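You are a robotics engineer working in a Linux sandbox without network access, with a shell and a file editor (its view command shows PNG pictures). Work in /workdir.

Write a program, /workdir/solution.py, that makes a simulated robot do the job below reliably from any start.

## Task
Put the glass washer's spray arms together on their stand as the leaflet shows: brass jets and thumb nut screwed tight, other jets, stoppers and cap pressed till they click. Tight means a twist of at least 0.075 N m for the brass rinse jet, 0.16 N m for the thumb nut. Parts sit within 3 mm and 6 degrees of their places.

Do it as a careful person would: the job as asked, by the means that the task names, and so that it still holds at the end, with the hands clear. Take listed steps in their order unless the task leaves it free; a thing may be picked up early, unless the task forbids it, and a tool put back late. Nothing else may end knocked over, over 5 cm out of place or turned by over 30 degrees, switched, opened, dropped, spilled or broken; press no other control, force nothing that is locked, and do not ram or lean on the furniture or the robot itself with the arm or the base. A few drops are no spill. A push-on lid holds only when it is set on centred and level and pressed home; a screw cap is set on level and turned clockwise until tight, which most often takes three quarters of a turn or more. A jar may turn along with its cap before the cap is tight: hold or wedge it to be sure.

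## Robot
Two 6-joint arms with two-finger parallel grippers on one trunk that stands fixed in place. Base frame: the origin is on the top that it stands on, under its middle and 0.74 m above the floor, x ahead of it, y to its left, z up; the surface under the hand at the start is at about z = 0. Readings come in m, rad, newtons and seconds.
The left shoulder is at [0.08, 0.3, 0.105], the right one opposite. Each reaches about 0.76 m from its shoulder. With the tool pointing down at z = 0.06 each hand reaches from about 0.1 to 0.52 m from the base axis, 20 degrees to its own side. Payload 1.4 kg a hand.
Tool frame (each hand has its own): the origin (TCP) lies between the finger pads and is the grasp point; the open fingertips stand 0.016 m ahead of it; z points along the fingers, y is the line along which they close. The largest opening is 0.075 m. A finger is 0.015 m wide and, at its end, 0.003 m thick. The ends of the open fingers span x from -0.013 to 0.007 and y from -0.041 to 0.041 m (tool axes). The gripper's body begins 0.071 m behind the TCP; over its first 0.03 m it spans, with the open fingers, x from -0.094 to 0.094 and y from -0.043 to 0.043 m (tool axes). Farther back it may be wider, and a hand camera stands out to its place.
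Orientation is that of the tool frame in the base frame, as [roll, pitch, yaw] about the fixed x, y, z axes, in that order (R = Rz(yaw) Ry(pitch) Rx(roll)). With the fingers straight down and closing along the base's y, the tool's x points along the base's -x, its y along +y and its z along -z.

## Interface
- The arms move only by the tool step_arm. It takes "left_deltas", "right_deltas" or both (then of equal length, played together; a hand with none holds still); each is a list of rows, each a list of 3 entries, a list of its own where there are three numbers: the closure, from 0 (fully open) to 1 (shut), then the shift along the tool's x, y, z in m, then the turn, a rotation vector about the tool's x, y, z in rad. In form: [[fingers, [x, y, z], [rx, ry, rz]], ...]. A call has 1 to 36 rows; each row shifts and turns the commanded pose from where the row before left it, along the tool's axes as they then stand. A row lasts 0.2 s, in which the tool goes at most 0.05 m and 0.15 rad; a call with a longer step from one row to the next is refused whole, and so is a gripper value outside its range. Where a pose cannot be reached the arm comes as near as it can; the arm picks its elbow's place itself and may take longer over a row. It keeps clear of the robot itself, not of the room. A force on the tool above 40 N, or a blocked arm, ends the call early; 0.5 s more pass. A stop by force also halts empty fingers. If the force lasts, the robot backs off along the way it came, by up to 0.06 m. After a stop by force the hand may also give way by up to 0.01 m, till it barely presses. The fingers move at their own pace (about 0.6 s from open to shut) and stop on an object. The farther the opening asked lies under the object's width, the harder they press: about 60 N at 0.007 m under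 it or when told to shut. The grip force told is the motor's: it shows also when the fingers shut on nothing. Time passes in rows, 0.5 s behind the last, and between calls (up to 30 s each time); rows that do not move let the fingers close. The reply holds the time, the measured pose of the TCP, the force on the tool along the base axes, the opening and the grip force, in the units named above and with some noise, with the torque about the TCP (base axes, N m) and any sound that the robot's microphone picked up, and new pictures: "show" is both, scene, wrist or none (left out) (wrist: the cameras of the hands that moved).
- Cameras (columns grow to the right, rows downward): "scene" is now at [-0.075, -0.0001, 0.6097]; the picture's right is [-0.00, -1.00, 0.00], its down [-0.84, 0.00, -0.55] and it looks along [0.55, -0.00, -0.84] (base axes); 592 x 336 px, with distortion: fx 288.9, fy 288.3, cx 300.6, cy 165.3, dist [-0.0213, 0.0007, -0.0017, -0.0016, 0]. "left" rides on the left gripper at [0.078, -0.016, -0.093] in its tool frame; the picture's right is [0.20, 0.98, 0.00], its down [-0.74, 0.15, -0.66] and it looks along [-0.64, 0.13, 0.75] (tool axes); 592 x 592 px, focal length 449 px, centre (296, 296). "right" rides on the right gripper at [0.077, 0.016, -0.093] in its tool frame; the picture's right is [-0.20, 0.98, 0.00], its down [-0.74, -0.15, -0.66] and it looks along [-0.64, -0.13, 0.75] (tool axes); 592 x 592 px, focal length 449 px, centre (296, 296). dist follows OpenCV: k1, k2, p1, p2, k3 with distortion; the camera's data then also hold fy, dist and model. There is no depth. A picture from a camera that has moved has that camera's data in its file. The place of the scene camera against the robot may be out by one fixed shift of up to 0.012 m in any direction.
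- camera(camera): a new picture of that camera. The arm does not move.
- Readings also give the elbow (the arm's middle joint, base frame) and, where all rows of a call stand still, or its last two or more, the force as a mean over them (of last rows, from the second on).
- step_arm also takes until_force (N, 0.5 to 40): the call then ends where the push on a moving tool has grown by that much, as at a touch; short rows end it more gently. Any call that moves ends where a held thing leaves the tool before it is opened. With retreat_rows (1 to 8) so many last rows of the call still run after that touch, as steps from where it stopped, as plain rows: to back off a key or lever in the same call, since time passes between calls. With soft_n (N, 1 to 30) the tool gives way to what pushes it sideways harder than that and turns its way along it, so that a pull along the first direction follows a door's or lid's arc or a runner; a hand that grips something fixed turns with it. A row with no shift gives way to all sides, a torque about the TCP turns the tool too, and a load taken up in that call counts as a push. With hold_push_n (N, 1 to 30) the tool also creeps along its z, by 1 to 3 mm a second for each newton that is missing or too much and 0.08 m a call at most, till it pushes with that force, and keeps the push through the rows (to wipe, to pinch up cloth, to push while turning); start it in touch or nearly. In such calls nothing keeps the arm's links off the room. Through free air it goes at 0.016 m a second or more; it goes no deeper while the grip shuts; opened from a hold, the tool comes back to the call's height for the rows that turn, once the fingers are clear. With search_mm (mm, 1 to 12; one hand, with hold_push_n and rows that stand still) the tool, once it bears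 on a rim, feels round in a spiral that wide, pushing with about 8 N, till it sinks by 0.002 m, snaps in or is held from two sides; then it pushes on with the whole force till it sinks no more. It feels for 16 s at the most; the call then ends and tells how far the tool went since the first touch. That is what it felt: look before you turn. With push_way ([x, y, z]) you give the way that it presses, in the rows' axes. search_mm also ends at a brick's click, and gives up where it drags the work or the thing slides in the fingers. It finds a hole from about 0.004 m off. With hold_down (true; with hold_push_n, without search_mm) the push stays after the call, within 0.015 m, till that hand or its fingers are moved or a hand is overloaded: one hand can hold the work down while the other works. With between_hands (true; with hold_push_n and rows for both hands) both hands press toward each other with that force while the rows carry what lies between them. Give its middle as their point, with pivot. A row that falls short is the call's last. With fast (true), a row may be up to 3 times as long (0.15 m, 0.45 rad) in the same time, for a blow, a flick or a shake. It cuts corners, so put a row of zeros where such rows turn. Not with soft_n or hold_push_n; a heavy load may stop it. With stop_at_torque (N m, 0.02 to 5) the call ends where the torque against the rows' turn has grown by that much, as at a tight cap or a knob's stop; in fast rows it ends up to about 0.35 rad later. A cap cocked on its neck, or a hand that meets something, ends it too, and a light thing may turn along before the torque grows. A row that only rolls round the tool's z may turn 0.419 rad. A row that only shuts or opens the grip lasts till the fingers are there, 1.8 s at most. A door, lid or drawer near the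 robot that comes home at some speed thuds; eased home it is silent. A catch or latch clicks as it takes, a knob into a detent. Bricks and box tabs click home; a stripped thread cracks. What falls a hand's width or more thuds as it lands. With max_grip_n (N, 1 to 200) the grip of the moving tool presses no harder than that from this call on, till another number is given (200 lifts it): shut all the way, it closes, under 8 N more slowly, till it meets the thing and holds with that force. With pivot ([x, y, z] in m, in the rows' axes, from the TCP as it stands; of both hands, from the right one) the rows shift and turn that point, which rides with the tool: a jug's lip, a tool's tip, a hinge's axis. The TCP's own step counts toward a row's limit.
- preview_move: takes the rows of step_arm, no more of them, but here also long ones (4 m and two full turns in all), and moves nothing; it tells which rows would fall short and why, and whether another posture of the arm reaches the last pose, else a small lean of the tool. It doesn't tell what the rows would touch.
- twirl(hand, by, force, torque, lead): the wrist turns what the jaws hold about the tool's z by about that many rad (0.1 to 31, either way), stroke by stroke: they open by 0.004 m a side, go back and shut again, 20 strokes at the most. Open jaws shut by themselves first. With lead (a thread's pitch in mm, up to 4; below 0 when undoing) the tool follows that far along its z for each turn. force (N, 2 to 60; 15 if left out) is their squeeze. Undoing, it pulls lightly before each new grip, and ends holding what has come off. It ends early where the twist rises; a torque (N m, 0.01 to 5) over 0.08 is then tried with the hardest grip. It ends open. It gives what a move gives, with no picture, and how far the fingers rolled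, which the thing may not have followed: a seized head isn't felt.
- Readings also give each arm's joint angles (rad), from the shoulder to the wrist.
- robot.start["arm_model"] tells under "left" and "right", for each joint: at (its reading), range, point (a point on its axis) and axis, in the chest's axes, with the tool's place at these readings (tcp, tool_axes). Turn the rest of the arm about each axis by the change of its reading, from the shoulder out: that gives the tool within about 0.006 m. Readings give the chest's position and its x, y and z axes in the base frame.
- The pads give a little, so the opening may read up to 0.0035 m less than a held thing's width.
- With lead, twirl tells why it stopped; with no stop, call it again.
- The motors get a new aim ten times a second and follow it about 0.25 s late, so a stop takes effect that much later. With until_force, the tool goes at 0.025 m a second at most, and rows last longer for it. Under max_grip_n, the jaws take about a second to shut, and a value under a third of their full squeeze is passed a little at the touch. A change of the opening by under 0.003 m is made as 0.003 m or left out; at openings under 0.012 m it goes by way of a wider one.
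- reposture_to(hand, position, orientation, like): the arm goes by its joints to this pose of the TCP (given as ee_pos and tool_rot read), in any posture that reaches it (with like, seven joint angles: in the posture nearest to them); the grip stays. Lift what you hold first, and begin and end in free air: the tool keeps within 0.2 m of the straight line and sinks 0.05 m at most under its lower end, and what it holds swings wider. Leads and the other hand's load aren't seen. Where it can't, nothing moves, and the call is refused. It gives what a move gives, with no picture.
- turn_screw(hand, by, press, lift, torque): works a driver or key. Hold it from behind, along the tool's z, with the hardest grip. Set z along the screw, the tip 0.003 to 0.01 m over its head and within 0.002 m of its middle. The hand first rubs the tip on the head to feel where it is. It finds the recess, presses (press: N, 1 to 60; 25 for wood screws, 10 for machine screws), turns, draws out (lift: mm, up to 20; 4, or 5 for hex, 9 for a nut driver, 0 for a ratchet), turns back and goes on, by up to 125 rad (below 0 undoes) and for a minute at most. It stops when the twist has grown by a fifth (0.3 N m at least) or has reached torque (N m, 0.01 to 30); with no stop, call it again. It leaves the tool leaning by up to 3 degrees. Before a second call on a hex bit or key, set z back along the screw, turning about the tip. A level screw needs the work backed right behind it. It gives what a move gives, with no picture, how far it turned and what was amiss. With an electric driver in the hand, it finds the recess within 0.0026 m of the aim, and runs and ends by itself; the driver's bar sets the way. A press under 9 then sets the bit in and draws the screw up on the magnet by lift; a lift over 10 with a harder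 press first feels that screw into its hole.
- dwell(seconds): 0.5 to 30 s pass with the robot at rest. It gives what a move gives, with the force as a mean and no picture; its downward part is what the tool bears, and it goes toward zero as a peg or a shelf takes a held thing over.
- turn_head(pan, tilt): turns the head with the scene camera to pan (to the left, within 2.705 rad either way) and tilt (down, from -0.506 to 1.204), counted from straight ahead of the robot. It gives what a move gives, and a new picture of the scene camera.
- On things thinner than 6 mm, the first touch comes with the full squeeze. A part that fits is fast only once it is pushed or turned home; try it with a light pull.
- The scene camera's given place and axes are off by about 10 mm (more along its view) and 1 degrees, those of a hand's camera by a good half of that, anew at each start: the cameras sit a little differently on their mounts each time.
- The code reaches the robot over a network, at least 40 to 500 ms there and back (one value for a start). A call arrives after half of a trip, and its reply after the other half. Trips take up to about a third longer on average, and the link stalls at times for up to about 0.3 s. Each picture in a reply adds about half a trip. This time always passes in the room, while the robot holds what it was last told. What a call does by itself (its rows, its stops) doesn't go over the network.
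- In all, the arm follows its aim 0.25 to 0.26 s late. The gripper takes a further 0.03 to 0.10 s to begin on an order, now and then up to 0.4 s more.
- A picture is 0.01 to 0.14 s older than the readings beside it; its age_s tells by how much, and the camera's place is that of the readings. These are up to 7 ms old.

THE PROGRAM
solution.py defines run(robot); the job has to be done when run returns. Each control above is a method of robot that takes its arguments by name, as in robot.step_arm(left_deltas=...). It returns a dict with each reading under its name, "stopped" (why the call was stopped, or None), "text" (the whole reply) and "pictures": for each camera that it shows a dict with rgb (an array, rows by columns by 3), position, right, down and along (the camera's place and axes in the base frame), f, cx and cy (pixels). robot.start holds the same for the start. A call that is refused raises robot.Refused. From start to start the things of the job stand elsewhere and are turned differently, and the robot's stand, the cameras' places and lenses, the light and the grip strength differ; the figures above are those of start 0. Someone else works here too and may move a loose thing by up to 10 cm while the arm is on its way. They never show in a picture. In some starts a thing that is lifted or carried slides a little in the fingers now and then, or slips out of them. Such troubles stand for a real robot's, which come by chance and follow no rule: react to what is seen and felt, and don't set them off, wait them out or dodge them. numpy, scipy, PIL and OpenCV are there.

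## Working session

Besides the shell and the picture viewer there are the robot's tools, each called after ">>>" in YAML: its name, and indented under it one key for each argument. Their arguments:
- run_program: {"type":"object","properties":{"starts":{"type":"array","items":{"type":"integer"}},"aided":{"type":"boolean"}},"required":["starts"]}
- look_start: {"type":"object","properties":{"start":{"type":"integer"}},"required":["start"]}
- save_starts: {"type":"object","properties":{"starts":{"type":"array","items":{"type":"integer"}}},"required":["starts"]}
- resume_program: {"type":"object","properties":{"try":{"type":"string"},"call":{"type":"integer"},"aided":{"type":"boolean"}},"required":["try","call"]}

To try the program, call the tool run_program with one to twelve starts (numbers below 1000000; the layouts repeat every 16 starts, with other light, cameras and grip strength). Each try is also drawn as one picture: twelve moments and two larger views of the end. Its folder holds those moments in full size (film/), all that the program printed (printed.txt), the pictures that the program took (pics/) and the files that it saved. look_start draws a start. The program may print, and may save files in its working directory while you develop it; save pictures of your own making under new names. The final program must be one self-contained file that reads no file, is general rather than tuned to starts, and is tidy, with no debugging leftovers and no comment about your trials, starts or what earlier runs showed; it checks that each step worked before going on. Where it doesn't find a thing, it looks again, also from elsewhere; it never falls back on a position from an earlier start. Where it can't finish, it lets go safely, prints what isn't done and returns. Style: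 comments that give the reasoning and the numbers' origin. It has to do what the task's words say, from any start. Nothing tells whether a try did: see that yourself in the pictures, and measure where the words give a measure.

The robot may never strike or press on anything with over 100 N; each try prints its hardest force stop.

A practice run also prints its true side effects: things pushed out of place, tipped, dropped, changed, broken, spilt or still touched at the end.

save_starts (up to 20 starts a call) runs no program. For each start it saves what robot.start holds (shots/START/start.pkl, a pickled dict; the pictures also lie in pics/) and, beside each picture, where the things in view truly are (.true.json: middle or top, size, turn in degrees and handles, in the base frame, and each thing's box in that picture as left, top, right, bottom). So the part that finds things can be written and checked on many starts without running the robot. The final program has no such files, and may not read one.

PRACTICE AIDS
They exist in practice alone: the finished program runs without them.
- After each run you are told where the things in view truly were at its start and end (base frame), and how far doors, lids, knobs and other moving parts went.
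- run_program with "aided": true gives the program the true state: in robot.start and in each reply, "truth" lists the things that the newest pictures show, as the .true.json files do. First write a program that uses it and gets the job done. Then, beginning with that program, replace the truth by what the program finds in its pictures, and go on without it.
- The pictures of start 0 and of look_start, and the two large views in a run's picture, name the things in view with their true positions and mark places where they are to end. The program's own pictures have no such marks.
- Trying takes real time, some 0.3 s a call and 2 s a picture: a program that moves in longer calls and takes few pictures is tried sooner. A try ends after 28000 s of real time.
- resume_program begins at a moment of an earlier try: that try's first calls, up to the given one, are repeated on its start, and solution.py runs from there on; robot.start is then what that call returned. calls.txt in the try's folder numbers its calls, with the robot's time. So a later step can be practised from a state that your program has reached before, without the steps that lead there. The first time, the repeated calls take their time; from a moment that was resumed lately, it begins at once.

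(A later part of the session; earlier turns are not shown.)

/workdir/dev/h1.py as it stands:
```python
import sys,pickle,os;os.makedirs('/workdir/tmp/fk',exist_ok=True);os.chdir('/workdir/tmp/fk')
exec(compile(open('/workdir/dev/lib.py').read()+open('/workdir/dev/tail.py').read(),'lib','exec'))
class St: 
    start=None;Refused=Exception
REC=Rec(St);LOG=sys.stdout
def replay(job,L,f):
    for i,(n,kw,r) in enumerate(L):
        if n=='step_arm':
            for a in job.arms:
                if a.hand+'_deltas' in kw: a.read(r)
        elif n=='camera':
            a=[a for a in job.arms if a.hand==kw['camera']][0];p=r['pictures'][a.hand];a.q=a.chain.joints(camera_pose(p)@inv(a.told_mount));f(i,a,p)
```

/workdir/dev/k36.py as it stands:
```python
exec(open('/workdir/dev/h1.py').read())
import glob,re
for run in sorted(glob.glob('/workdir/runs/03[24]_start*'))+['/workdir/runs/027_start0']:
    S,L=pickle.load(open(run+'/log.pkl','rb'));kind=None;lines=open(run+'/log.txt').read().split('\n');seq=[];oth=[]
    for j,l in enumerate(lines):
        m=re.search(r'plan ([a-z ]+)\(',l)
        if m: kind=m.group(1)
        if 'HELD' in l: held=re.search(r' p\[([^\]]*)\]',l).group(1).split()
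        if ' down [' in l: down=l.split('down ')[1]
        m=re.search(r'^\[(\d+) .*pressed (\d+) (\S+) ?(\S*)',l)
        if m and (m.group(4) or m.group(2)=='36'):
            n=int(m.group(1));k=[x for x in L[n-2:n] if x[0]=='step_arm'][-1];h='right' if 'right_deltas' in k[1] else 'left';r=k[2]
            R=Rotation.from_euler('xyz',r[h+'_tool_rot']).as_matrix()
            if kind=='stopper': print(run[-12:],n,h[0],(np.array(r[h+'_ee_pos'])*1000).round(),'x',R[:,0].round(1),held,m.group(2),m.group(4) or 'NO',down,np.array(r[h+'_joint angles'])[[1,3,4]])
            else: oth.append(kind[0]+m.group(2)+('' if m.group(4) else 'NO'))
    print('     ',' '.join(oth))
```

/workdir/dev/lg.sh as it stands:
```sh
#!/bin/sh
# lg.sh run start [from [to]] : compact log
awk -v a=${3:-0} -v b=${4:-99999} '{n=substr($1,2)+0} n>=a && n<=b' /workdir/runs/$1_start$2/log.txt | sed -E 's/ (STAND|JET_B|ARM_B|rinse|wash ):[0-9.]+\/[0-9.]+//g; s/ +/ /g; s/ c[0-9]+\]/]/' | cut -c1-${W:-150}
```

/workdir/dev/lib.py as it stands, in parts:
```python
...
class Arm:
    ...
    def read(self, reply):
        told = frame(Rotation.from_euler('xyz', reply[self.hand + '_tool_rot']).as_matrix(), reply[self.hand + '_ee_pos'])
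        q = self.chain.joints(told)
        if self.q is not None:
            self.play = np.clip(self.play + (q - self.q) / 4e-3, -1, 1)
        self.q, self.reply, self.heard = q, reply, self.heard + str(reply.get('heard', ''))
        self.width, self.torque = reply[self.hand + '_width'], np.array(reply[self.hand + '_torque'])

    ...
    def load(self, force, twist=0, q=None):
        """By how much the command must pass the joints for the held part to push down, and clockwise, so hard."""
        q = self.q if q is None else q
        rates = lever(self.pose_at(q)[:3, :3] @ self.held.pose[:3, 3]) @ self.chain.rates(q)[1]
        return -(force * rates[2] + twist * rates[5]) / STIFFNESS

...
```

```bash
cd /workdir; cat src/60_world.py
```

```text
# ---------------------------------------------------------------- what is where

LOCAL_DOUBT = spread(.6, .15)  # of a hand's pose, what a calibration of the links leaves unexplained
ASTRAY = spread(2, 0)  # the same in a posture far from all in which it has looked so far
FIT_DOUBT = spread(.25, .1)  # of a fitted pose, from the errors of the shapes themselves
ON_TABLE = spread((15, 15, .2), (.05, .05, 4))
ZONES = {STAND: ((.18, .46), (-.28, .1), (0, 180)),  # the x, y and turn in which each large thing is sought
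         ARM_BOARD: ((.24, .42), (.12, .38), (-15, 16)), JET_BOARD: ((.24, .42), (-.53, -.28), (-15, 16)),
         TUB: ((.2, .4), (.42, .66), (-6, 7)), LEAFLET: ((.44, .6), (-.22, .12), (-9, 10))}
INVENTORY = {RING: 3, WASH_ARM: 1, SLEEVE: 1, RINSE_ARM: 1, BLUE_JET: 4, ORANGE_JET: 2, STOPPER: 2, BRASS_JET: 4,
             NUT: 1, CAP: 1}


class Head:
    """The scene camera, as an owner of errors like an arm."""

    def __init__(self, picture):
        self.camera = camera_pose(picture)

    def correct(self, change):
        self.camera = nudge(self.camera, change)

    def rates(self):
        return np.eye(6)


class World:
    """One Kalman filter over the errors of the cameras' poses and the poses of all things.

    Whatever a picture shows thus both locates that thing and calibrates the arm that took the picture.
    """

    def __init__(self, arms):
        self.arms, self.cover, self.slots, self.built = arms, np.zeros((0, 0)), {}, []
        for arm in arms:
            arm.uncalibrate()
            self.enter(arm, arm.doubt())

    @property
    def things(self):
        return [owner for owner in self.slots if isinstance(owner, Thing)]

    def loose(self, kind=None):
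        return [thing for thing in self.things
                if isinstance(thing.kind, Part) and kind in (None, thing.kind) and thing not in self.built]

    def enter(self, owner, doubt):
        self.slots[owner] = np.arange(len(doubt)) + len(self.cover)
        self.cover = block_diag(self.cover, doubt)
        return owner

    def attach(self, thing, host, doubt):
        """Enters a thing that sits on another, and so shares what isn't known about that one's pose."""
        self.enter(thing, doubt)
        share = np.eye(len(self.cover))
        share[np.ix_(self.slots[thing], self.slots[host])] = lever(thing.pose[:3, 3] - host.pose[:3, 3])
        self.cover = share @ self.cover @ share.T
        thing.host = host
        self.built.append(thing)
        return thing

    def load_of(self, thing):
        """A thing and all that sits on it."""
        things = [thing]
        for other in self.built:
            things += [other] * (other.host in things)
        return things

    def loosen(self, thing, doubt):
        """Allows for a move of a thing, together with all that sits on it."""
        share = np.zeros((len(self.cover), 6))
        for other in self.load_of(thing):
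            share[self.slots[other]] = lever(other.pose[:3, 3] - thing.pose[:3, 3])
        self.cover += share @ doubt @ share.T

    def forget(self, thing):
        gone, self.built = self.slots.pop(thing), [other for other in self.built if other is not thing]
        self.cover = np.delete(np.delete(self.cover, gone, 0), gone, 1)
        self.slots = {owner: slot - 6 * (slot[0] > gone[0]) for owner, slot in self.slots.items()}

    def sight(self, view, thing):
        """How the thing's pose as the camera sees it depends on the filter's state."""
        H = np.zeros((6, len(self.cover)))
        H[:, self.slots[view.owner]] = -lever(thing.pose[:3, 3] - view.eye) @ view.owner.rates()
        if thing in self.slots:
            H[:, self.slots[thing]] = np.eye(6)
        return H

    def in_front(self, view, point, radius, but=None):
        """The things that may hide something of a ball."""
        way = point - view.eye
        return [thing for thing in self.things if thing is not but and not norm(
            np.cross(thing.middle - view.eye, unit(way))) > thing.kind.radius + radius]

    def observe(self, view, thing, least=.3):
        """Fits a known thing and, if that share of its edges is there, learns from it. Returns the fit."""
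        H = self.sight(view, thing)
        doubt, gap = H @ self.cover @ H.T + FIT_DOUBT, 3 + 2 * thing.kind.long
        others = self.in_front(view, thing.middle, thing.kind.radius, thing)
        fit = view.find(thing.kind, thing.pose, doubt, gap, others)
        if fit.score < .55 and thing not in self.built:  # perhaps it was nudged, or the camera is off its place
            nudged = (spread((4, 4, .2), (.05, .05, 1)) if not isinstance(thing.kind, Part) else
                      spread((4, 4, 3 if thing.kind.long else .5), 2))
            wider = view.find(thing.kind, thing.pose, doubt + nudged + ASTRAY, gap, others)
            if wider.score > max(fit.score + .12, least + .1) and wider.all_round > .3:
                self.loosen(thing, nudged)
                self.cover[np.ix_(*[self.slots[view.owner][-6:]] * 2)] += ASTRAY
                fit, doubt = wider, doubt + nudged + ASTRAY
        if fit.score > least:
            gain = self.cover @ H.T @ inv(np.eye(6) + fit.info @ doubt)
            change = gain @ (fit.info @ offset(fit.pose, thing.pose) + fit.pull)
            self.cover -= gain @ fit.info @ H @ self.cover
            self.cover = (self.cover + self.cover.T) / 2
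            for owner, slot in self.slots.items():
                owner.correct(change[slot])
            view.pose = view.owner.camera
        return fit

    def head_view(self, picture):
        view = View(picture)
        view.owner, view.pose, view.fits = self.head, self.head.camera, {}
        return view

    @staticmethod
    def sweep(view, body):
        """Tries a large thing all over its end of the table, in a picture of the scene camera."""
        xs, ys, yaws = ZONES[body]
        places = np.array(list(itertools.product(np.arange(*xs, 6 * MM), np.arange(*ys, 6 * MM), [0])))
        found = []
        for R in rot(np.outer(np.arange(*yaws, 3) * DEG, UP)):
            points, ways = view.edges(body, frame(R, places.mean(0)), 4, ())
            points, ways = points[::1 + len(points) // 90], ways[::1 + len(points) // 90]
            merit = view.match(points, ways, frame(R, places), 1) / len(points)
            found.append((merit.max(), frame(R, places[merit.argmax()])))
        fits = [view.fit(body, M, spread((5, 5, 8), (.7, .7, 2)), gap=3)
                for _, M in sorted(found, key=lambda pair: -pair[0])[:5]]
        return max(fits, key=lambda fit: fit.score)

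    def locate_furniture(self, picture):
        self.head = self.enter(Head(picture), spread(10, 1))
        view, things = self.head_view(picture), []
        for body in ZONES:
            things.append(self.enter(Thing(body, level(self.sweep(view, body).pose)), ON_TABLE))
            self.observe(view, things[-1], .2)
        self.stand, *self.boards, self.tub, self.leaflet = things

    def follow_stand(self, picture):
        """Whether the scene camera shows the stand in another place than was thought; it is then entered there."""
        view, stand = self.head_view(picture), self.stand
        here, best = view.fit(STAND, stand.pose, spread((2, 2, 2), .5), gap=3), self.sweep(view, STAND)
        pose = level(best.pose)
        if pose[:3, 0] @ stand.pose[:3, 0] < 0:  # it looks the same from both sides
            pose = pose @ frame(rot(np.pi * UP))
        moved = best.score > here.score + .05 and (np.abs(offset(pose, stand.pose)) > [.006] * 3 + [.04] * 3).any()
        if moved:
            change = pose @ inv(stand.pose)
            for thing in self.load_of(stand):
                thing.pose = change @ thing.pose
            self.loosen(stand, ON_TABLE)
        return moved

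    def floor(self, points, margin=0):
        """The height of the table, a board or the stand's foot under these points."""
        plates = [(board, BOARD_HALF) for board in self.boards] + [(self.stand, half) for half in FOOT_HALVES]
        on = [(np.abs(apply(inv(thing.pose), points)[..., :2]) < half + margin).all(-1) for thing, half in plates]
        return np.any(on, 0) * BOARD_TOP

    def obstacles(self, around, but=(), detail=.05):
        """Points on all that a hand working about these places could meet; they lie closer near the first."""
        around = np.reshape(around, (-1, 3))
        things = [thing for thing in self.things if thing not in (*but, *self.boards)] + self.fixtures()
        points = []
        for thing in things:
            few = apply(thing.pose, thing.kind.few_dots)
            points.append(few)
            if norm(few - around[0], axis=1).min() < detail:
                points.append(thing.dots[norm(thing.dots - around[0], axis=1) < detail])
        points = np.vstack(points)
        return points[(points[:, 2] > 3 * MM) & (cKDTree(around).query(points)[0] < .25)]

    def fixtures(self):
        return [Thing(body, board.pose) for body, board in zip((ARM_FIXTURES, JET_FIXTURES), self.boards)]

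    def take_in(self, arm, picture):
        """Learns from a picture of this hand's camera about every known thing in it."""
        # What the calibration leaves unexplained changes smoothly with the posture.
        kept = min(.97, np.exp(-norm(arm.q - arm.looked_from) / .6))
        local, arm.looked_from = self.slots[arm][48:], arm.q
        self.cover[local] *= kept
        self.cover[:, local] *= kept
        self.cover[np.ix_(local, local)] += (1 - kept ** 2) * LOCAL_DOUBT
        arm.correct(np.r_[np.zeros(48), (kept - 1) * arm.error[48:]])
        view = View(picture)
        view.owner, view.pose, view.fits = arm, arm.camera, {}
        hand = arm.fingers() + [Thing(RAIL, arm.pose)]
        if arm.held:
            self.check_hold(view, arm)
            hand.append(Thing(arm.held.kind, arm.pose @ arm.held.pose))
        view.free[view.silhouette(hand, 4)] = 0
        view.fields.clear()
        shown = {thing: view.shows(apply(thing.pose, thing.kind.dots[::7])).mean()
                 for thing in self.things if thing not in (self.tub, self.leaflet)}
        for thing in sorted(shown, key=lambda thing: -shown[thing] * view.scale(thing.middle) * thing.kind.radius):
            if shown[thing] > .1 and view.scale(thing.middle) > (600 if thing.kind.long else 1300):
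                view.fits[thing] = self.observe(view, thing, .4 if thing.kind.long else .5)
        return view

    def check_hold(self, view, arm):
        """Measures how the held part sits between the pads, where it may have slid or tipped since the last look."""
        held, turn = arm.held, np.kron(np.eye(2), arm.pose[:3, :3])
        others, firm, loose = [*arm.fingers(), self.stand, *self.built], spread((.3, .05, .3), (.2, 1, .2)), spread((3, .2, 3), (1, 8, 1))

        def tried(slide, swing, handicap):
            R, doubt = rot(swing * DEG * EY), turn @ (held.doubt + slide) @ turn.T
            fit = view.find(held.kind, arm.pose @ frame(R, PAD - R @ PAD) @ held.pose, doubt, 3 + 2 * held.kind.long, others)
            return fit.score - handicap, fit, doubt

        fits = [tried(firm, 0, 0), tried(loose, 0, .06)]
        if max(entry[0] for entry in fits) < .3:
            fits += [tried(loose, swing, .15) for swing in (-60, -45, -30, -15, 15, 30, 45, 60)]
        held.score, fit, doubt = max(fits, key=lambda entry: entry[0])
        if held.score > .3:
            held.pose, held.doubt = inv(arm.pose) @ fit.pose, turn.T @ inv(inv(doubt) + fit.info / 4) @ turn

    def seeds(self, view, least):
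        """Places within the arms' reach where something at least that round shows, the roundest first."""
        step, blur, finest = (1, 0, 0) if view.owner is self.head else (3, 2, 1150)
        uv = np.mgrid[:view.free.shape[1]:step, :view.free.shape[0]:step].T.astype(float)
        points = view.ground(uv, .015)
        scale = view.scale(points)
        reach = np.min([norm(points - arm.chain.points[0], axis=2) for arm in self.arms], 0)
        searched = (view.free > 0) & ~view.silhouette([self.tub, self.leaflet])
        searched = searched[::step, ::step] & (scale > finest) & (reach < .62) & (reach > .08) & (points[..., 0] > 0)
        angles, merit = np.arange(14) * 2 * np.pi / 14, np.zeros(scale.shape, np.float32)
        for radius in 7.5 * MM, 10.5 * MM, 15.5 * MM:
            circle = uv[searched, None] + radius * scale[searched, None, None] * heading(angles)[:, :2]
            found = sample(view.field(blur), circle).reshape(len(circle), 28) @ heading(2 * angles)[:, :2].ravel() / 14
            merit[searched] = np.maximum(merit[searched], found)
        peaks = (merit > least) & (merit == cv2.dilate(merit, np.ones((7, 7))))
        # A part lies on the bare table or a board; round patches of cloths and of the room have none about them.
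        colours = view.colours[::step, ::step]
        bare = (norm(colours[..., :2], axis=2) < .12) & (colours[..., 2] > -.8) | (self.floor(view.ground(uv, 0)) > 0)
        circle = uv[peaks, None] + .022 * scale[peaks, None, None] * heading(angles)[:, :2]
        free = sample(view.free, circle)
        peaks[peaks] = (sample(bare.astype(np.float32), circle / step) * free).sum(1) > .45 * free.sum(1)
        return points[peaks][np.argsort(-merit[peaks])]

    def explains(self, view, point):
        """Whether a known thing is what shows at this point."""
        beyond, on_foot = view.ground(view.project(point), np.array([[-.01], [.011]]))
        return any(norm(np.cross(thing.middle - point, unit(point - view.eye))) < .012
                   or thing.hides(on_foot if thing is self.stand else beyond, view.eye)[0]
                   for thing in self.in_front(view, point, .01) if thing not in self.boards)

    def locate_arm(self, view, kind, hubs):
        """Tries a spray arm in all directions about each of these places."""
        turns, doubt = rot(np.outer(np.arange(0, 180, 2) * DEG, UP)), spread((4, 4, 8), (3, 3, 2))
        points, ways = kind.outline(.5 * UP, 6 * MM)
        poses = np.array([frame(turns, view.ground(view.project(hub), height + .02) - .02 * UP)
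                          for hub in hubs for height in (.006, .017)]).reshape(-1, 4, 4)  # lying, or in its cradles
        fits = [view.fit(kind, M, doubt, reaches=(3, 2, 2), gap=2)
                for M in poses[np.argsort(-view.match(points, ways, poses, 0))[:8]]]
        best = max(fits, key=lambda fit: fit.score, default=Fit(None))
        if best.score > .35:
            thing = self.enter(Thing(kind, best.pose), doubt)
            thing.score = self.observe(view, thing).score

    def glance(self, picture):
        """Enters what the scene camera shows. A small part is six pixels wide there: a guess, to be checked."""
        view = self.head_view(picture)
        for thing in [self.stand, *self.boards]:
            self.observe(view, thing)
        seeds = self.seeds(view, .66)
        for kind in WASH_ARM, RINSE_ARM:
            known = [thing for thing in self.things if thing.kind is kind]
            if not known or known[0] not in self.built and self.observe(view, known[0]).score < .35:
                for thing in known:
                    self.forget(thing)
                self.locate_arm(view, kind, [point for point in seeds if not self.explains(view, point)])
        fixtures = cKDTree(np.vstack([thing.dots for thing in self.fixtures()]))
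        for point in seeds:
            uv = view.project(point)
            *hue, shade = np.median(sample(view.colours, uv + heading(np.arange(8.))[:, :2] * view.scale(point) * 5 * MM), 0)
            kind = min((BLUE_JET, ORANGE_JET, CAP, BRASS_JET, STOPPER), key=lambda kind: norm(hue - .7 * kind.hue))
            on_blue = self.floor(point) and point[1] > self.stand.pose[1, 3]  # dark and blue shows through holes there
            if on_blue and kind in (BLUE_JET, STOPPER) or kind is STOPPER and shade > -.8:
                if fixtures.query(point)[0] < .008:
                    continue
                kind = max((RING, NUT, SLEEVE), key=lambda kind: next(self.rough_fits(kind, view, uv))[0])
            if not self.explains(view, point):
                middle = view.ground(uv, self.floor(point) + .7 * kind.height) - .7 * kind.height * UP
                self.enter(Thing(kind, frame(p=middle)), spread((5, 5, 1), (2, 2, 20)))

    def rests(self, kind, view, uv):
        """The poses in which a part that shows about at this pixel may rest, each with its doubt."""
        flat, leaning = spread((3, 3, .3), (.5, .5, 12)), spread((3, 3, 2), (8, 8, 12))
        round_about = rot(np.outer(np.arange(12) * 30 * DEG, UP))
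        spins = rot(np.outer([0, 20, 40] if kind is BRASS_JET else [0], DEG * UP))
        ways = [(R, flat) for R in spins]
        if not kind.two_way:
            ways += [(R @ rot(np.pi * EY), flat) for R in spins]
        ways += [(R @ rot(np.pi / 2 * EY) @ rot(30 * DEG * UP), spread((3, 3, .5), (2, 2, 12)))
                 for R in round_about[:0 if kind in (RING, NUT) else 6 if kind.two_way else 12]]
        ways += [(rot(yaw * 45 * DEG * UP) @ rot(24 * DEG * EY), leaning) for yaw in range(8)]
        for floor in {float(self.floor(view.ground(uv, .015), margin)) for margin in (-.016, .016)}:
            for R, doubt in ways:
                half = -((kind.dots - kind.middle) @ R[2]).min()  # what looks roundest is its middle or its top
                yield frame(R, view.ground(uv, floor + 1.5 * half) - half / 2 * UP - R @ kind.middle), doubt

    def rough_fits(self, kind, view, uv):
        """(merit, pose, doubt) for each way in which this kind could lie at the pixel."""
        slack, grid = int(np.clip(.7 * MM * view.scale(view.ground(uv, 0)), 0, 3)), np.arange(-6, 7, 2) * MM
        for M, doubt in self.rests(kind, view, uv):
            yaws = np.arange(-10, 11, 10) * DEG if abs(M[2, 2]) < .5 else [0]
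            poses = nudge(M @ frame(p=kind.middle), list(itertools.product(grid, grid, [0], [0], [0], yaws)))
            poses = poses @ frame(p=-kind.middle)
            points, ways = view.edges(kind, M, 5, ())
            merit = view.cover(points, ways, poses, slack) / (len(points) + 5)
            yield merit.max(), poses[merit.argmax()], doubt

    def identify(self, view, point, known=None):
        """The small part that best explains what shows about there, and the doubt of its resting pose.

        If a part is known to be there, many more of the ways in which it could lie are followed up.
        """
        uv, scale = view.project(point), view.scale(point)
        *hue, shade = np.median(sample(view.colours, uv + np.mgrid[-2:3, -2:3].T * 2.5 * MM * scale), (0, 1))
        H = self.sight(view, Thing(None, frame(p=point)))
        unsure = H @ self.cover @ H.T * np.outer(*[[0, 0, 1, 1, 1, 0]] * 2) + FIT_DOUBT + spread((0, 0, 1.5), 0)
        coloured = min((BLUE_JET, ORANGE_JET, CAP, BRASS_JET), key=lambda kind: norm(hue - kind.hue))
        kinds = [kind for kind in (coloured, STOPPER, RING, SLEEVE, NUT)
                 if norm(hue - kind.hue) < kind.hue_range + .17 and shade < kind.shade[1] + .15]
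        rough = sorted(((*entry, kind) for kind in kinds for entry in self.rough_fits(kind, view, uv)),
                       key=lambda entry: -entry[0])
        others = self.in_front(view, point, NUT.radius, known)

        def refined(M, doubt, kind):
            fit = view.find(kind, M, doubt + unsure, 3, others)
            thing = Thing(kind, fit.pose)
            thing.score, thing.scale = self.merit(view, thing, fit) * (abs(fit.pose[2, 2] - M[2, 2]) < .25), scale
            thing.pose = nudge(M, offset(fit.pose, M) * (np.diag(doubt) > [0, 0, 1e-6, .002, .002, 0]))
            return thing, doubt

        # A round outline fits any blob roughly, so those of parts on their side get their own share of the tries.
        standing, lying = ([entry for entry in rough if (abs(entry[1][2, 2]) < .5) == side] for side in (False, True))
        more = [entry for entry in standing[5:] + lying[3:] if known and entry[3] is known.kind]
        best = Thing(None, None), None
        for merit, *entry in standing[:5] + lying[:3] + sorted(more, key=lambda entry: -entry[0])[:14]:
            if (merit > .2 or known) and best[0].score < .75:
                best = max(best, refined(*entry), key=lambda pair: pair[0].score)
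        thing, doubt = best
        if thing.kind and not thing.kind.two_way:  # upside down it has nearly the same outline
            best = max(best, refined(thing.flipped, doubt, thing.kind), key=lambda pair: pair[0].score)
        return best if best[0].score > .27 else (Thing(None, None), None)

    def merit(self, view, thing, fit):
        """How well a fitted part explains the picture: the colour is right, its edges are there and no others,
        and they aren't those of the furniture."""
        dots = thing.dots
        dots = dots[view.shows(dots) & ~thing.hides(dots + unit(view.eye - dots) * MM, view.eye)]
        if len(dots) < 10 or fit.score < .3:
            return 0
        inner = np.argsort(norm(view.project(dots) - view.project(thing.middle), axis=1))[:len(dots) * 2 // 3]
        *hue, shade = np.median(sample(view.colours, view.project(dots[inner])), 0)
        if norm(hue - thing.kind.hue) > thing.kind.hue_range or not thing.kind.shade[0] < shade < thing.kind.shade[1]:
            return 0
        if view.furniture is None:
            view.furniture = cKDTree(np.vstack([view.trace(other) for other in (self.stand, *self.boards)]))
        borrowed = (view.furniture.query(view.trace(thing))[0] < 2.5).mean()
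        return .28 * (fit.score + fit.all_round + 2 * fit.closed) - .4 * view.strays(thing) - .6 * max(0, borrowed - .1)

    def adopt(self, view, thing, doubt):
        """Enters a newly found part, unless a better one already fills its room; those that are worse go."""
        inside = thing.middle + (thing.dots - thing.middle) * .7
        rivals = [other for other in self.loose() if cKDTree(inside).query(
            other.middle + (other.dots - other.middle) * .7)[0].min() < 2.5 * MM]
        if all(other.score + other.kind.radius < thing.score + thing.kind.radius for other in rivals):
            for other in rivals:
                self.forget(other)
            view.fits[thing] = self.observe(view, self.enter(thing, doubt))

    def recheck(self, view, thing, merit):
        """Tries all other ways that a known part could lie, and drops it if it isn't there."""
        new, doubt = self.identify(view, thing.middle, thing)
        if new.score > merit + .04 or merit < .25:
            self.forget(thing)
            if new.kind:
                self.adopt(view, new, doubt)
        else:
            thing.score, thing.scale = merit, view.scale(thing.middle)

    def search(self, view, near, within):
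        """Brings the list of small loose parts about a place up to date with this picture."""
        for thing in self.loose():
            if not thing.kind.long and norm(thing.middle - near) < within and thing in view.fits and thing in self.slots and self.in_view(view, thing) > .8:
                merit = self.merit(view, thing, view.fits[thing])
                if merit < .25 or merit < .7 and view.scale(thing.middle) > 1.2 * thing.scale:
                    self.recheck(view, thing, merit)
                elif merit > thing.score:
                    thing.score, thing.scale = merit, view.scale(thing.middle)
        for point in self.seeds(view, .34)[:25]:
            if norm(point - near) < within and not self.explains(view, point):
                thing, doubt = self.identify(view, point)
                if thing.score > .3 and self.in_view(view, thing) > .6:
                    self.adopt(view, thing, doubt)

    def in_view(self, view, thing):
        """The share of a thing that neither the hand nor other things hide."""
        dots = thing.dots[::5]
        seen = view.shows(dots)
        for other in self.in_front(view, thing.middle, thing.kind.radius, thing):
            if other not in self.boards:
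                seen &= ~other.hides(dots, view.eye)
        return seen.mean()
```

```bash
cd /workdir; cat src/70_hands.py; timeout 500 python3 dev/k36.py 2>&1 | cut -c1-220
```

```text
# ---------------------------------------------------------------- looking, reaching and grasping

DOWN = np.diag([-1., 1, -1])
PAD = np.array([1.5, 0, 11]) * MM  # the middle of the pads, 5 mm short of their tips
LEANS = np.arange(-170, 181, 10) * DEG
SPINS = np.arange(24) * 15 * DEG
ROOM = 12 * MM  # by which the fingers open wider than a part
PARKED = np.array([-1.05, .05, 1.3, 1.25, np.pi / 2, 0])  # high, and turned out to the arm's own side
HOVER = 12 * MM  # from this far above its host a held part doesn't hide it from the camera


def attitude(yaw, lean):
    """The tool's axes: straight down, leant so that the camera sinks, and turned about the upright."""
    return rot(np.multiply.outer(yaw, UP)) @ rot(np.multiply.outer(lean, -EY)) @ DOWN


@functools.cache
def holds(kind):
    """Each lean and grip height for this kind of part, and the tool's poses on the part for them at each spin."""
    leans, grips = np.array(list(itertools.product(LEANS, kind.grips))).T
    R = attitude(SPINS, leans[:, None])
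    return leans, grips, frame(R, grips[:, None, None] * UP - R @ PAD)


class Hands:
    """Both arms at work in the world: safe travel, search, and picking and putting parts."""

    def __init__(self, robot):
        self.robot, self.arms = robot, [Arm(robot, hand) for hand in ('right', 'left')]
        self.world = self.busy = None

    def look(self, arm, near=None, within=.06):
        """Takes in a picture of this hand's camera, and searches it for parts about a place."""
        view = self.world.take_in(arm, arm.picture())
        if near is not None:
            self.world.search(view, near, within)
        return view

    def on_spindle(self, pose):
        return norm((pose - self.world.stand.pose)[:2, 3]) < 8 * MM

    def overview(self):
        """A picture of the scene camera with both arms out of its way."""
        if self.busy:
            self.travel(self.busy, PARKED)
        return self.robot.turn_head(pan=0, tilt=.88)['pictures']['scene']

    def survey(self):
        picture = self.overview()
        self.world.follow_stand(picture)
        self.world.glance(picture)

    def begin(self):
        """Finds the furniture and calibrates the arms; all over again if the stand was moved meanwhile."""
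        for arm in self.arms:
            high = arm.angles - [0, .3, 0, 0, 0, 0]
            arm.follow(np.vstack([np.linspace(arm.angles, high, 8), np.linspace(high, PARKED, 30)]), .04)
        picture = self.overview()
        for _ in range(3):
            self.world = World(self.arms)
            self.world.locate_furniture(picture)
            for arm in self.arms[::-1]:
                self.calibrate(arm)
            first, picture = picture, self.overview()
            before, after = (World.sweep(View(shot), STAND).pose for shot in (first, picture))
            if norm(before[:2, 3] - after[:2, 3]) < 6 * MM and abs(np.cross(before[:3, 0], after[:3, 0])[2]) < .04:
                break
        self.world.glance(picture)

    def calibrate(self, arm):
        """Three looks at the stand, which has the clearest edges, from different postures."""
        away = self.world.stand.pose[:3, 3] - arm.chain.points[0]
        for short, swing, roll in (.05, 0, 0), (.09, -.2 * arm.side, -.7 * arm.side), (.02, .15 * arm.side, 0):
            azimuth = np.arctan2(away[1], away[0]) + swing
            place = arm.chain.points[0] * [1, 1, 0] + (norm(away[:2]) - short) * heading(azimuth) + .19 * UP
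            poses = frame(rot(np.outer(np.arange(10, 50, 5) * DEG, np.cross(heading(azimuth), UP)))
                          @ attitude(azimuth + roll, 0), place)
            self.travel(arm, poses[np.argmax(arm.chain.slack(arm.angles_for(poses)) > .1)])
            self.look(arm)

    def travel(self, arm, goal, opening=None):
        """Goes to a pose, or to joint angles, by the shortest of some ever higher ways that is clear."""
        if self.busy not in (None, arm):
            self.travel(self.busy, PARKED)
        self.busy = arm
        end = arm.angles_for(goal) if goal.ndim > 1 else goal
        if arm.chain.slack(end) < .012:
            raise Setback('a pose is out of reach')
        if goal is PARKED and norm(end - arm.angles) < .1:
            return
        lift = 0
        if arm.held:  # it first rises straight off a peg, out of a socket, or off the spindle
            part = arm.pose @ arm.held.pose
            lift = max(.025, self.on_spindle(part) * ((SPINDLE_TOP + 14) * MM - part[2, 3]))
        points = self.world.obstacles(arm.pose_at(np.linspace(arm.angles, end, 9))[:, :3, 3], detail=0)

        def upwards(q, height):
            path = arm.angles_for(raised(arm.pose_at(q), np.arange(0, height + 1e-6, .01)))
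            return np.vstack([q, path[np.cumprod(arm.chain.slack(path) > .03) > 0][1:]])

        ways = []
        for rise, fall, swing in itertools.product((0, .04, .1), (0, .04, .1), (0, .12, .25, .4, .6)):
            out, back = upwards(arm.angles, rise + lift), upwards(end, fall)[::-1]
            share = np.linspace(0, 1, 26)[1:-1, None]
            middle = out[-1] + (back[0] - out[-1]) * (3 - 2 * share) * share ** 2
            middle[:, 1] -= swing * np.sin(np.pi * share[:, 0]) ** .7  # the shoulder lifts the whole arm
            ways.append((rise + fall + .6 * swing, np.vstack([out, middle, back])[1:]))
        best = None
        for length, path in sorted(ways, key=lambda way: way[0]):
            q = np.vstack([arm.angles, path])
            gap = np.minimum(*arm.gaps(q, max(arm.width, opening or 0), points, self.world.floor, arm.held)[:2])
            gone = np.r_[0, np.cumsum(norm(np.diff(arm.pose_at(q)[:, :3, 3], axis=0), axis=1))]
            wanted = np.minimum(20 * MM, np.minimum(gap[0] + .1 * gone, gap[-1] + .1 * (gone[-1] - gone)) - 2 * MM)
            lack = max(0, (wanted - gap).max())
            if best is None or lack < best[0]:
                best = lack, path, gap
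            if not lack:
                break
        lack, path, gap = best
        if lack and gap[1:-1].min() < min(0, gap[0], gap[-1]) - 2 * MM and not arm.held and goal is not PARKED:
            raise Setback('no way is clear')
        arm.opening = arm.opening if opening is None else opening
        trouble = arm.follow(path, np.clip(1.6 * np.minimum(gap[1:], gap[:-1]), .014, .04))
        miss = offset(arm.pose, arm.pose_at(end))  # a look and a finer move come next, so nearly there will do
        if trouble and ('held thing' in trouble or norm(miss[:3]) > 12 * MM or norm(miss[3:]) > .12):
            raise Setback(trouble)

    def explore(self, found, near=None, looks=24):
        """Looks over the table until found() holds, each time from where most is to be seen that wasn't yet."""
        world = self.world
        cells = np.mgrid[-.05:.66:.02, -.8:.5:.02, .01:.02].reshape(3, -1).T
        if near is None:
            apart = np.min([norm(np.maximum(np.abs(cells - board.pose[:3, 3])[:, :2] - BOARD_HALF, 0), axis=1)
                            for board in world.boards], 0)
        else:
            apart = norm(cells - near, axis=1)
        worth = 1 / (1 + (apart / .06) ** 4)
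        for thing in world.loose():  # what only the scene camera has seen may well be something else
            worth[norm(cells - thing.middle, axis=1) < .02] += 20 * (near is None and not thing.score)
        worth[cKDTree(world.obstacles(cells, world.loose() + [world.stand], 0)).query(cells)[0] < .02] *= .05
        options = []
        for arm in self.arms:
            grid = np.array([(azimuth * DEG, *reach, roll) for azimuth in range(-90, 91, 15) for roll in (0, -1.7, 1.7)
                             for reach in ((.2, 0), (.26, 0), (.32, .1), (.39, .25), (.46, .45))])
            azimuth, radius, lean, roll = grid.T
            poses = frame(rot(lean[:, None] * np.cross(heading(azimuth), UP)) @ attitude(azimuth + roll, 0),
                          arm.chain.points[0] * [1, 1, 0] + radius[:, None] * heading(azimuth) + .14 * UP)
            q = arm.angles_for(poses)
            poses, q = poses[arm.chain.slack(q) > .06], q[arm.chain.slack(q) > .06]
            gap = arm.gaps(q, .075, world.obstacles(poses[:, :3, 3], detail=0), world.floor)[0]
            view = View(self.robot.start['pictures'][arm.hand])
            view.pose = arm.camera
            view.free[view.silhouette([Thing(body, arm.pose @ frame(p=side * .0375 * EY))
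                                       for body, side in zip(FINGERS, (1, -1))] + [Thing(RAIL, arm.pose)], 22)] = 0
            view.free[:22] = view.free[-22:] = view.free[:, :22] = view.free[:, -22:] = 0
            for k in np.flatnonzero(gap > .02):
                view.pose = poses[k] @ arm.mount
                options.append((arm, q[k], view.shows(cells) & (view.scale(cells) > 1350)))
        for _ in range(looks):
            if found():
                return True
            k = np.argmax([worth @ seen / (2 + norm((q - arm.angles) * [1.5, 1, 1, 0, 1, 1]) + 3 * (arm is not self.busy))
                           for arm, q, seen in options])
            arm, q, seen = options.pop(k)
            try:
                self.travel(arm, q, .075)
            except Setback:
                continue
            self.look(arm, arm.pose[:3, 3], 1)
            worth[seen] *= .06
        return found()


s/032_start3 229 r [ 325. -236.   78.] x [ 0.2  1.  -0. ] ['2.1', '0.', '28.4'] 36 NO [ 2.3 -0.   7.7  0.2 -1.4  0. ] [-0.06  2.07  1.1 ]
s/032_start3 250 r [ 325. -228.   75.] x [-0.9 -0.3 -0.1] ['2.4', '0.1', '27.9'] 36 snap [ 2.   0.4  7.3  0.4 -1.4  0. ] [0.14 1.86 1.08]
s/032_start3 302 r [320.  37.  79.] x [ 0.5 -0.9 -0.1] ['0.7', '0.', '27.3'] 30 snap [ 0.7  0.7  1.6  0.2 -0.2  0.1] [0.63 1.17 1.26]
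      b22 b22 b22 b22 o22 o22 r22
s/032_start4 322 r [ 365. -184.   74.] x [-0.6  0.8 -0.1] ['2.5', '-0.', '28.5'] 36 NO [ 0.2 -0.2  1.8  0.1 -0.6 -0.3] [0.26 1.73 1.14]
s/032_start4 331 r [ 366. -186.   72.] x [-0.1  1.  -0. ] ['2.7', '-0.', '28.3'] 22 snap [-0.1  0.5  0.1  0.  -0.   0. ] [0.19 1.81 1.14]
s/032_start4 348 r [359.  81.  82.] x [-0.6 -0.7 -0.4] ['9.5', '-0.1', '27.3'] 22 snap [-0.5  0.5  1.9  0.2 -0.2 -0.2] [0.68 1.07 1.01]
      b22 b22 b22 o22 o22 r22
s/032_start6 565 r [ 251. -251.   72.] x [0.1 0.7 0.7] ['-8.9', '-0.1', '22.4'] 36 snap [-0.4  1.5  2.  -0.1  0.  -0.5] [0.13 2.34 1.19]
      b22 b22 b22 b22 o22 o22
s/032_start8 170 r [334.  15.  78.] x [ 0.6 -0.8 -0. ] ['1.6', '-0.', '28.'] 22 snap [-0.4 -0.4  2.9  0.3 -0.2 -0. ] [0.58 1.25 1.27]
s/032_start8 220 r [ 342. -254.   76.] x [-0.6  0.8 -0. ] ['2.9', '-0.1', '27.8'] 30 snap [ 0.8 -1.2  1.4 -0.  -0.5 -0.2] [0.12 1.9  1.07]
      b22 b22 b22 b22 o22 o22 r22
034_start101 250 r [320.  37.  79.] x [ 0.7 -0.7 -0. ] ['3.1', '-0.', '28.1'] 36 snap [-0.2  2.3  1.5  0.6 -0.3  0.1] [0.59 1.25 1.26]
034_start101 274 r [ 326. -234.   75.] x [-0.8 -0.5 -0. ] ['1.6', '0.', '27.9'] 36 NO [ 1.9  0.6  8.6  0.5 -1.3 -0.2] [0.18 1.83 1.13]
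034_start101 291 r [ 321. -233.   75.] x [ 0.2  1.  -0. ] ['1.5', '0.', '28.1'] 30 snap [ 1.6 -0.1  7.9  0.2 -1.1 -0. ] [-0.06  2.09  1.1 ]
      b22 b22 b22 b22 o22 o22 r22
034_start102 326 r [ 252. -238.   74.] x [ 0.2  1.  -0. ] ['0.6', '-0.', '28.4'] 30 snap [ 1.5  0.4  7.8  0.2 -1.4 -0. ] [-0.32  2.29  1.18]
034_start102 379 l [254.  27.  73.] x [-0.6 -0.3  0.8] ['-9.4', '0.', '23.1'] 36 NO [ 0.  -0.8  7.7 -1.   0.8  0.4] [0.62 1.64 1.33]
034_start102 391 l [252.  26.  75.] x [-0.6 -0.3  0.8] ['-9.4', '0.', '23.1'] 36 NO [-0.7 -0.1  7.9 -1.6  1.   0.2] [0.65 1.59 1.4 ]
034_start102 402 l [251.  26.  75.] x [-0.5 -0.3  0.8] ['-9.5', '0.', '23.1'] 36 NO [-0.  -0.2  3.2 -0.3  0.5  0.5] [0.58 1.73 1.25]
034_start102 494 r [248.  29.  76.] x [-0.3 -1.  -0. ] ['4.5', '-0.1', '27.8'] 36 NO [ 0.1  1.5  2.   0.5 -0.2  0.4] [0.55 1.3  1.24]
034_start102 517 r [246.  28.  77.] x [ 0.3 -1.  -0.1] ['4.8', '-0.1', '27.6'] 36 snap [ 0.5  1.6  1.9  0.9 -0.1  0.1] [0.49 1.39 1.2 ]
      b22 b22 b22 b22 o22 o22 r22
/034_start97 173 r [ 322. -234.   75.] x [-0.  1. -0.] ['1.4', '-0.', '28.5'] 30 snap [ 0.7 -0.5  0.8 -0.2 -0.5 -0.1] [-0.03  2.05  1.1 ]
/034_start97 195 r [323.  37.  82.] x [ 0.7 -0.7  0. ] ['2.', '-0.1', '28.5'] 36 NO [-0.1  0.6  1.3  0.5 -0.4 -0.1] [0.61 1.2  1.29]
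/034_start97 205 r [324.  36.  81.] x [ 0.3 -1.  -0. ] ['2.', '-0.', '28.5'] 36 NO [ 0.5  0.7  1.2  0.2 -0.2 -0.1] [0.7  1.04 1.35]
/034_start97 214 r [323.  36.  84.] x [ 0.7 -0.7 -0. ] ['2.1', '-0.1', '28.6'] 36 NO [-0.2  1.1  1.3  0.2 -0.2 -0. ] [0.59 1.22 1.28]
/034_start97 244 l [315.   6.  82.] x [ 0.1  1.  -0.1] ['1.6', '0.1', '30.4'] 30 snap [ 0.9 -1.3  0.3 -0.5 -0.3  0.4] [0.46 1.41 1.13]
      b22 b22 b22 b22 o22 o22 r22
/034_start98 225 l [323.  12.  80.] x [ 0.   1.  -0.1] ['4.5', '0.1', '30.5'] 30 snap [ 1.1 -1.6  1.4 -0.4 -0.3 -0.3] [0.51 1.35 1.19]
/034_start98 241 r [ 327. -234.   74.] x [0. 1. 0.] ['1.3', '-0.1', '27.8'] 30 snap [-0.1  0.4  0.7 -0.1 -0.1  0.2] [-0.01  2.05  1.09]
      b22 b22 b22 b22 o22 o22 r22
s/027_start0 163 r [ 327. -236.   79.] x [-0.4  0.9 -0. ] ['2.9', '-0.1', '30.2'] 22 snap [ 0.7 -0.6  1.1  0.1 -0.3 -0.2] [0.   2.01 1.06]
s/027_start0 180 r [314.  39.  79.] x [ 0.5 -0.9 -0. ] ['2.1', '-0.1', '29.6'] 36 snap [ 0.2  1.   1.1  0.3 -0.1  0.1] [0.61 1.2  1.25]
      b22 b22 b22 b22 o22 o22 r22
```

```bash
cd /workdir; cat > dev/k38.py <<'E'
exec(open('/workdir/dev/h1.py').read())
S,L=pickle.load(open('/workdir/runs/034_start97/log.pkl','rb'))
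for n in range(190,198):
    k=L[n];r=k[2]
    print(n,k[0],len(k[1].get('right_deltas',[])),{a:b for a,b in r.items() if 'right' in a and ('force' in a or 'torque' in a) or a in('heard','stopped','time')})
print(L[193][2]['text'][:900])
E
python3 dev/k38.py; W=170 dev/lg.sh 034 97 183 215
```

```text
190 camera 0 {'stopped': None}
191 step_arm 8 {'stopped': None, 'time': 473.7, 'right_wrist_force': [3.9, 4.5, 1.9], 'right_mean force': [2.91, 4.71, 1.85], 'right_torque': [-0.04, 0.07, -0.02], 'right_grip_force': 53.0}
192 step_arm 6 {'stopped': None, 'time': 475.5, 'right_wrist_force': [-0.6, 0.7, -1.7], 'right_torque': [-0.03, 0.01, -0.03], 'right_grip_force': 53.0}
193 step_arm 8 {'stopped': None, 'time': 477.7, 'right_wrist_force': [-0.3, -0.4, -0.7], 'right_torque': [0.05, -0.02, -0.01], 'right_grip_force': 52.6}
194 step_arm 10 {'stopped': None, 'time': 480.2, 'right_wrist_force': [-0.9, -0.4, 0.0], 'right_torque': [-0.01, 0.06, -0.05], 'right_grip_force': 53.2}
195 step_arm 15 {'stopped': None, 'time': 484.2, 'right_wrist_force': [0.8, 2.2, 0.9], 'right_torque': [0.01, -0.01, -0.03], 'right_grip_force': 52.6}
196 camera 0 {'stopped': None}
197 step_arm 8 {'stopped': None, 'time': 487.6, 'right_wrist_force': [1.1, 0.8, 0.0], 'right_torque': [-0.02, 0.02, 0.01], 'right_grip_force': 52.9}
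time: 477.7
left_ee_pos: [0.2301, 0.5959, 0.2548]
left_tool_rot: [3.136, 0.545, -2.096]
left_wrist_force: [0.4, 0.0, 0.8]
left_torque: [0.02, -0.01, -0.02]
left_width: 0.0511
left_grip_force: 0.1
left_joint angles: [-1.047, 0.037, 0.0, 1.304, 1.257, 1.574, -0.002]
left_elbow: [0.075, 0.3261, 0.3689]
right_ee_pos: [0.323, 0.036, 0.0843]
right_tool_rot: [-3.098, -0.014, -0.733]
right_wrist_force: [-0.3, -0.4, -0.7]
right_torque: [0.05, -0.02, -0.01]
right_width: 0.0203
right_grip_force: 52.6
right_joint angles: [1.018, 0.604, 0.0, 1.201, 1.297, 1.592, -1.393]
right_elbow: [0.1489, -0.155, 0.322]
right joints allow a turn about the tool's z of: [3.491, -0.524]
chest position: [0.0001, -0.0003, 0.1048]
chest axes: [[1.0, 0.0, 0.0], [0.0, 1.0, 0.0], [0.0, 0.0, 1.0]]
head pan, tilt: [0.002, 0.881]
[183 459s] look r d=[-1. 0.6 -0.2 -0. 0. -0.2] HELD 0.71 p[ 1.9 -0. 28.6] ax[ 0. -0. -1.]
[186 464s] look r d=[-0.3 -0.3 0.3 -0. -0. -0.1] HELD 0.70 p[ 1.9 -0.1 28.5] ax[-0. -0. -1.]
[186 464s] miss [ 1.7 -0.18] 2.9
[188 466s] look r d=[-0.1 0.1 -0.3 0. -0. -0. ] HELD 0.70 p[ 2. -0.1 28.5] ax[-0. -0. -1.]
[188 466s] miss [-2.03 -0.52] 2.2
[191 470s] look r d=[ 0.1 0.2 -0. 0. -0. -0. ] HELD 0.71 p[ 2. -0.1 28.5] ax[-0. 0. -1.]
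[191 470s] miss [-0.97 -0.08] 2.3
[192 474s] down [-0.1 0.6 1.3 0.5 -0.4 -0.1]
[193 476s] pressed 22 -0.4 
[194 478s] pressed 30 1.2 
[195 480s] pressed 36 -0.6 
[195 480s] SETBACK the stopper does not click
[196 484s] arrived [-1.6 -0.9 -0.3 -0.3 0.1 -0.5] cost 1.33 rise 0
[197 484s] look r d=[ 1.1 -0.1 0.3 -0.1 0.2 0. ] HELD 0.72 p[ 2. -0. 28.5] ax[-0.01 0. -1. ]
[201 491s] look r d=[ 0.3 -0.2 0. 0. -0. 0. ] HELD 0.71 p[ 2. -0. 28.5] ax[-0.01 0. -1. ]
[201 491s] miss [-0.48 -0.32] 4.8
[202 494s] down [ 0.5 0.7 1.2 0.2 -0.2 -0.1]
[203 496s] pressed 22 1.5 
[204 498s] pressed 30 -0.7 
[205 501s] pressed 36 -0.7 
[205 501s] SETBACK the stopper does not click
[206 505s] arrived [ 0.4 -0.4 -2.9 -0.5 0.1 0.4] cost 2.52 rise 0
[207 505s] look r d=[-0.4 0.3 -0.1 0. -0. -0. ] HELD 0.73 p[ 2.1 -0.1 28.5] ax[-0.02 -0. -1. ]
[210 510s] look r d=[-0.2 0.1 0.1 0. -0. 0. ] HELD 0.70 p[ 2.1 -0.1 28.6] ax[-0.02 -0. -1. ]
[210 510s] miss [-0.33 0.05] 2.3
[211 513s] down [-0.2 1.1 1.3 0.2 -0.2 -0. ]
[212 515s] pressed 22 1.4 
[213 517s] pressed 30 -0.6 
[214 519s] pressed 36 1.6 
[214 519s] SETBACK the stopper does not click
```

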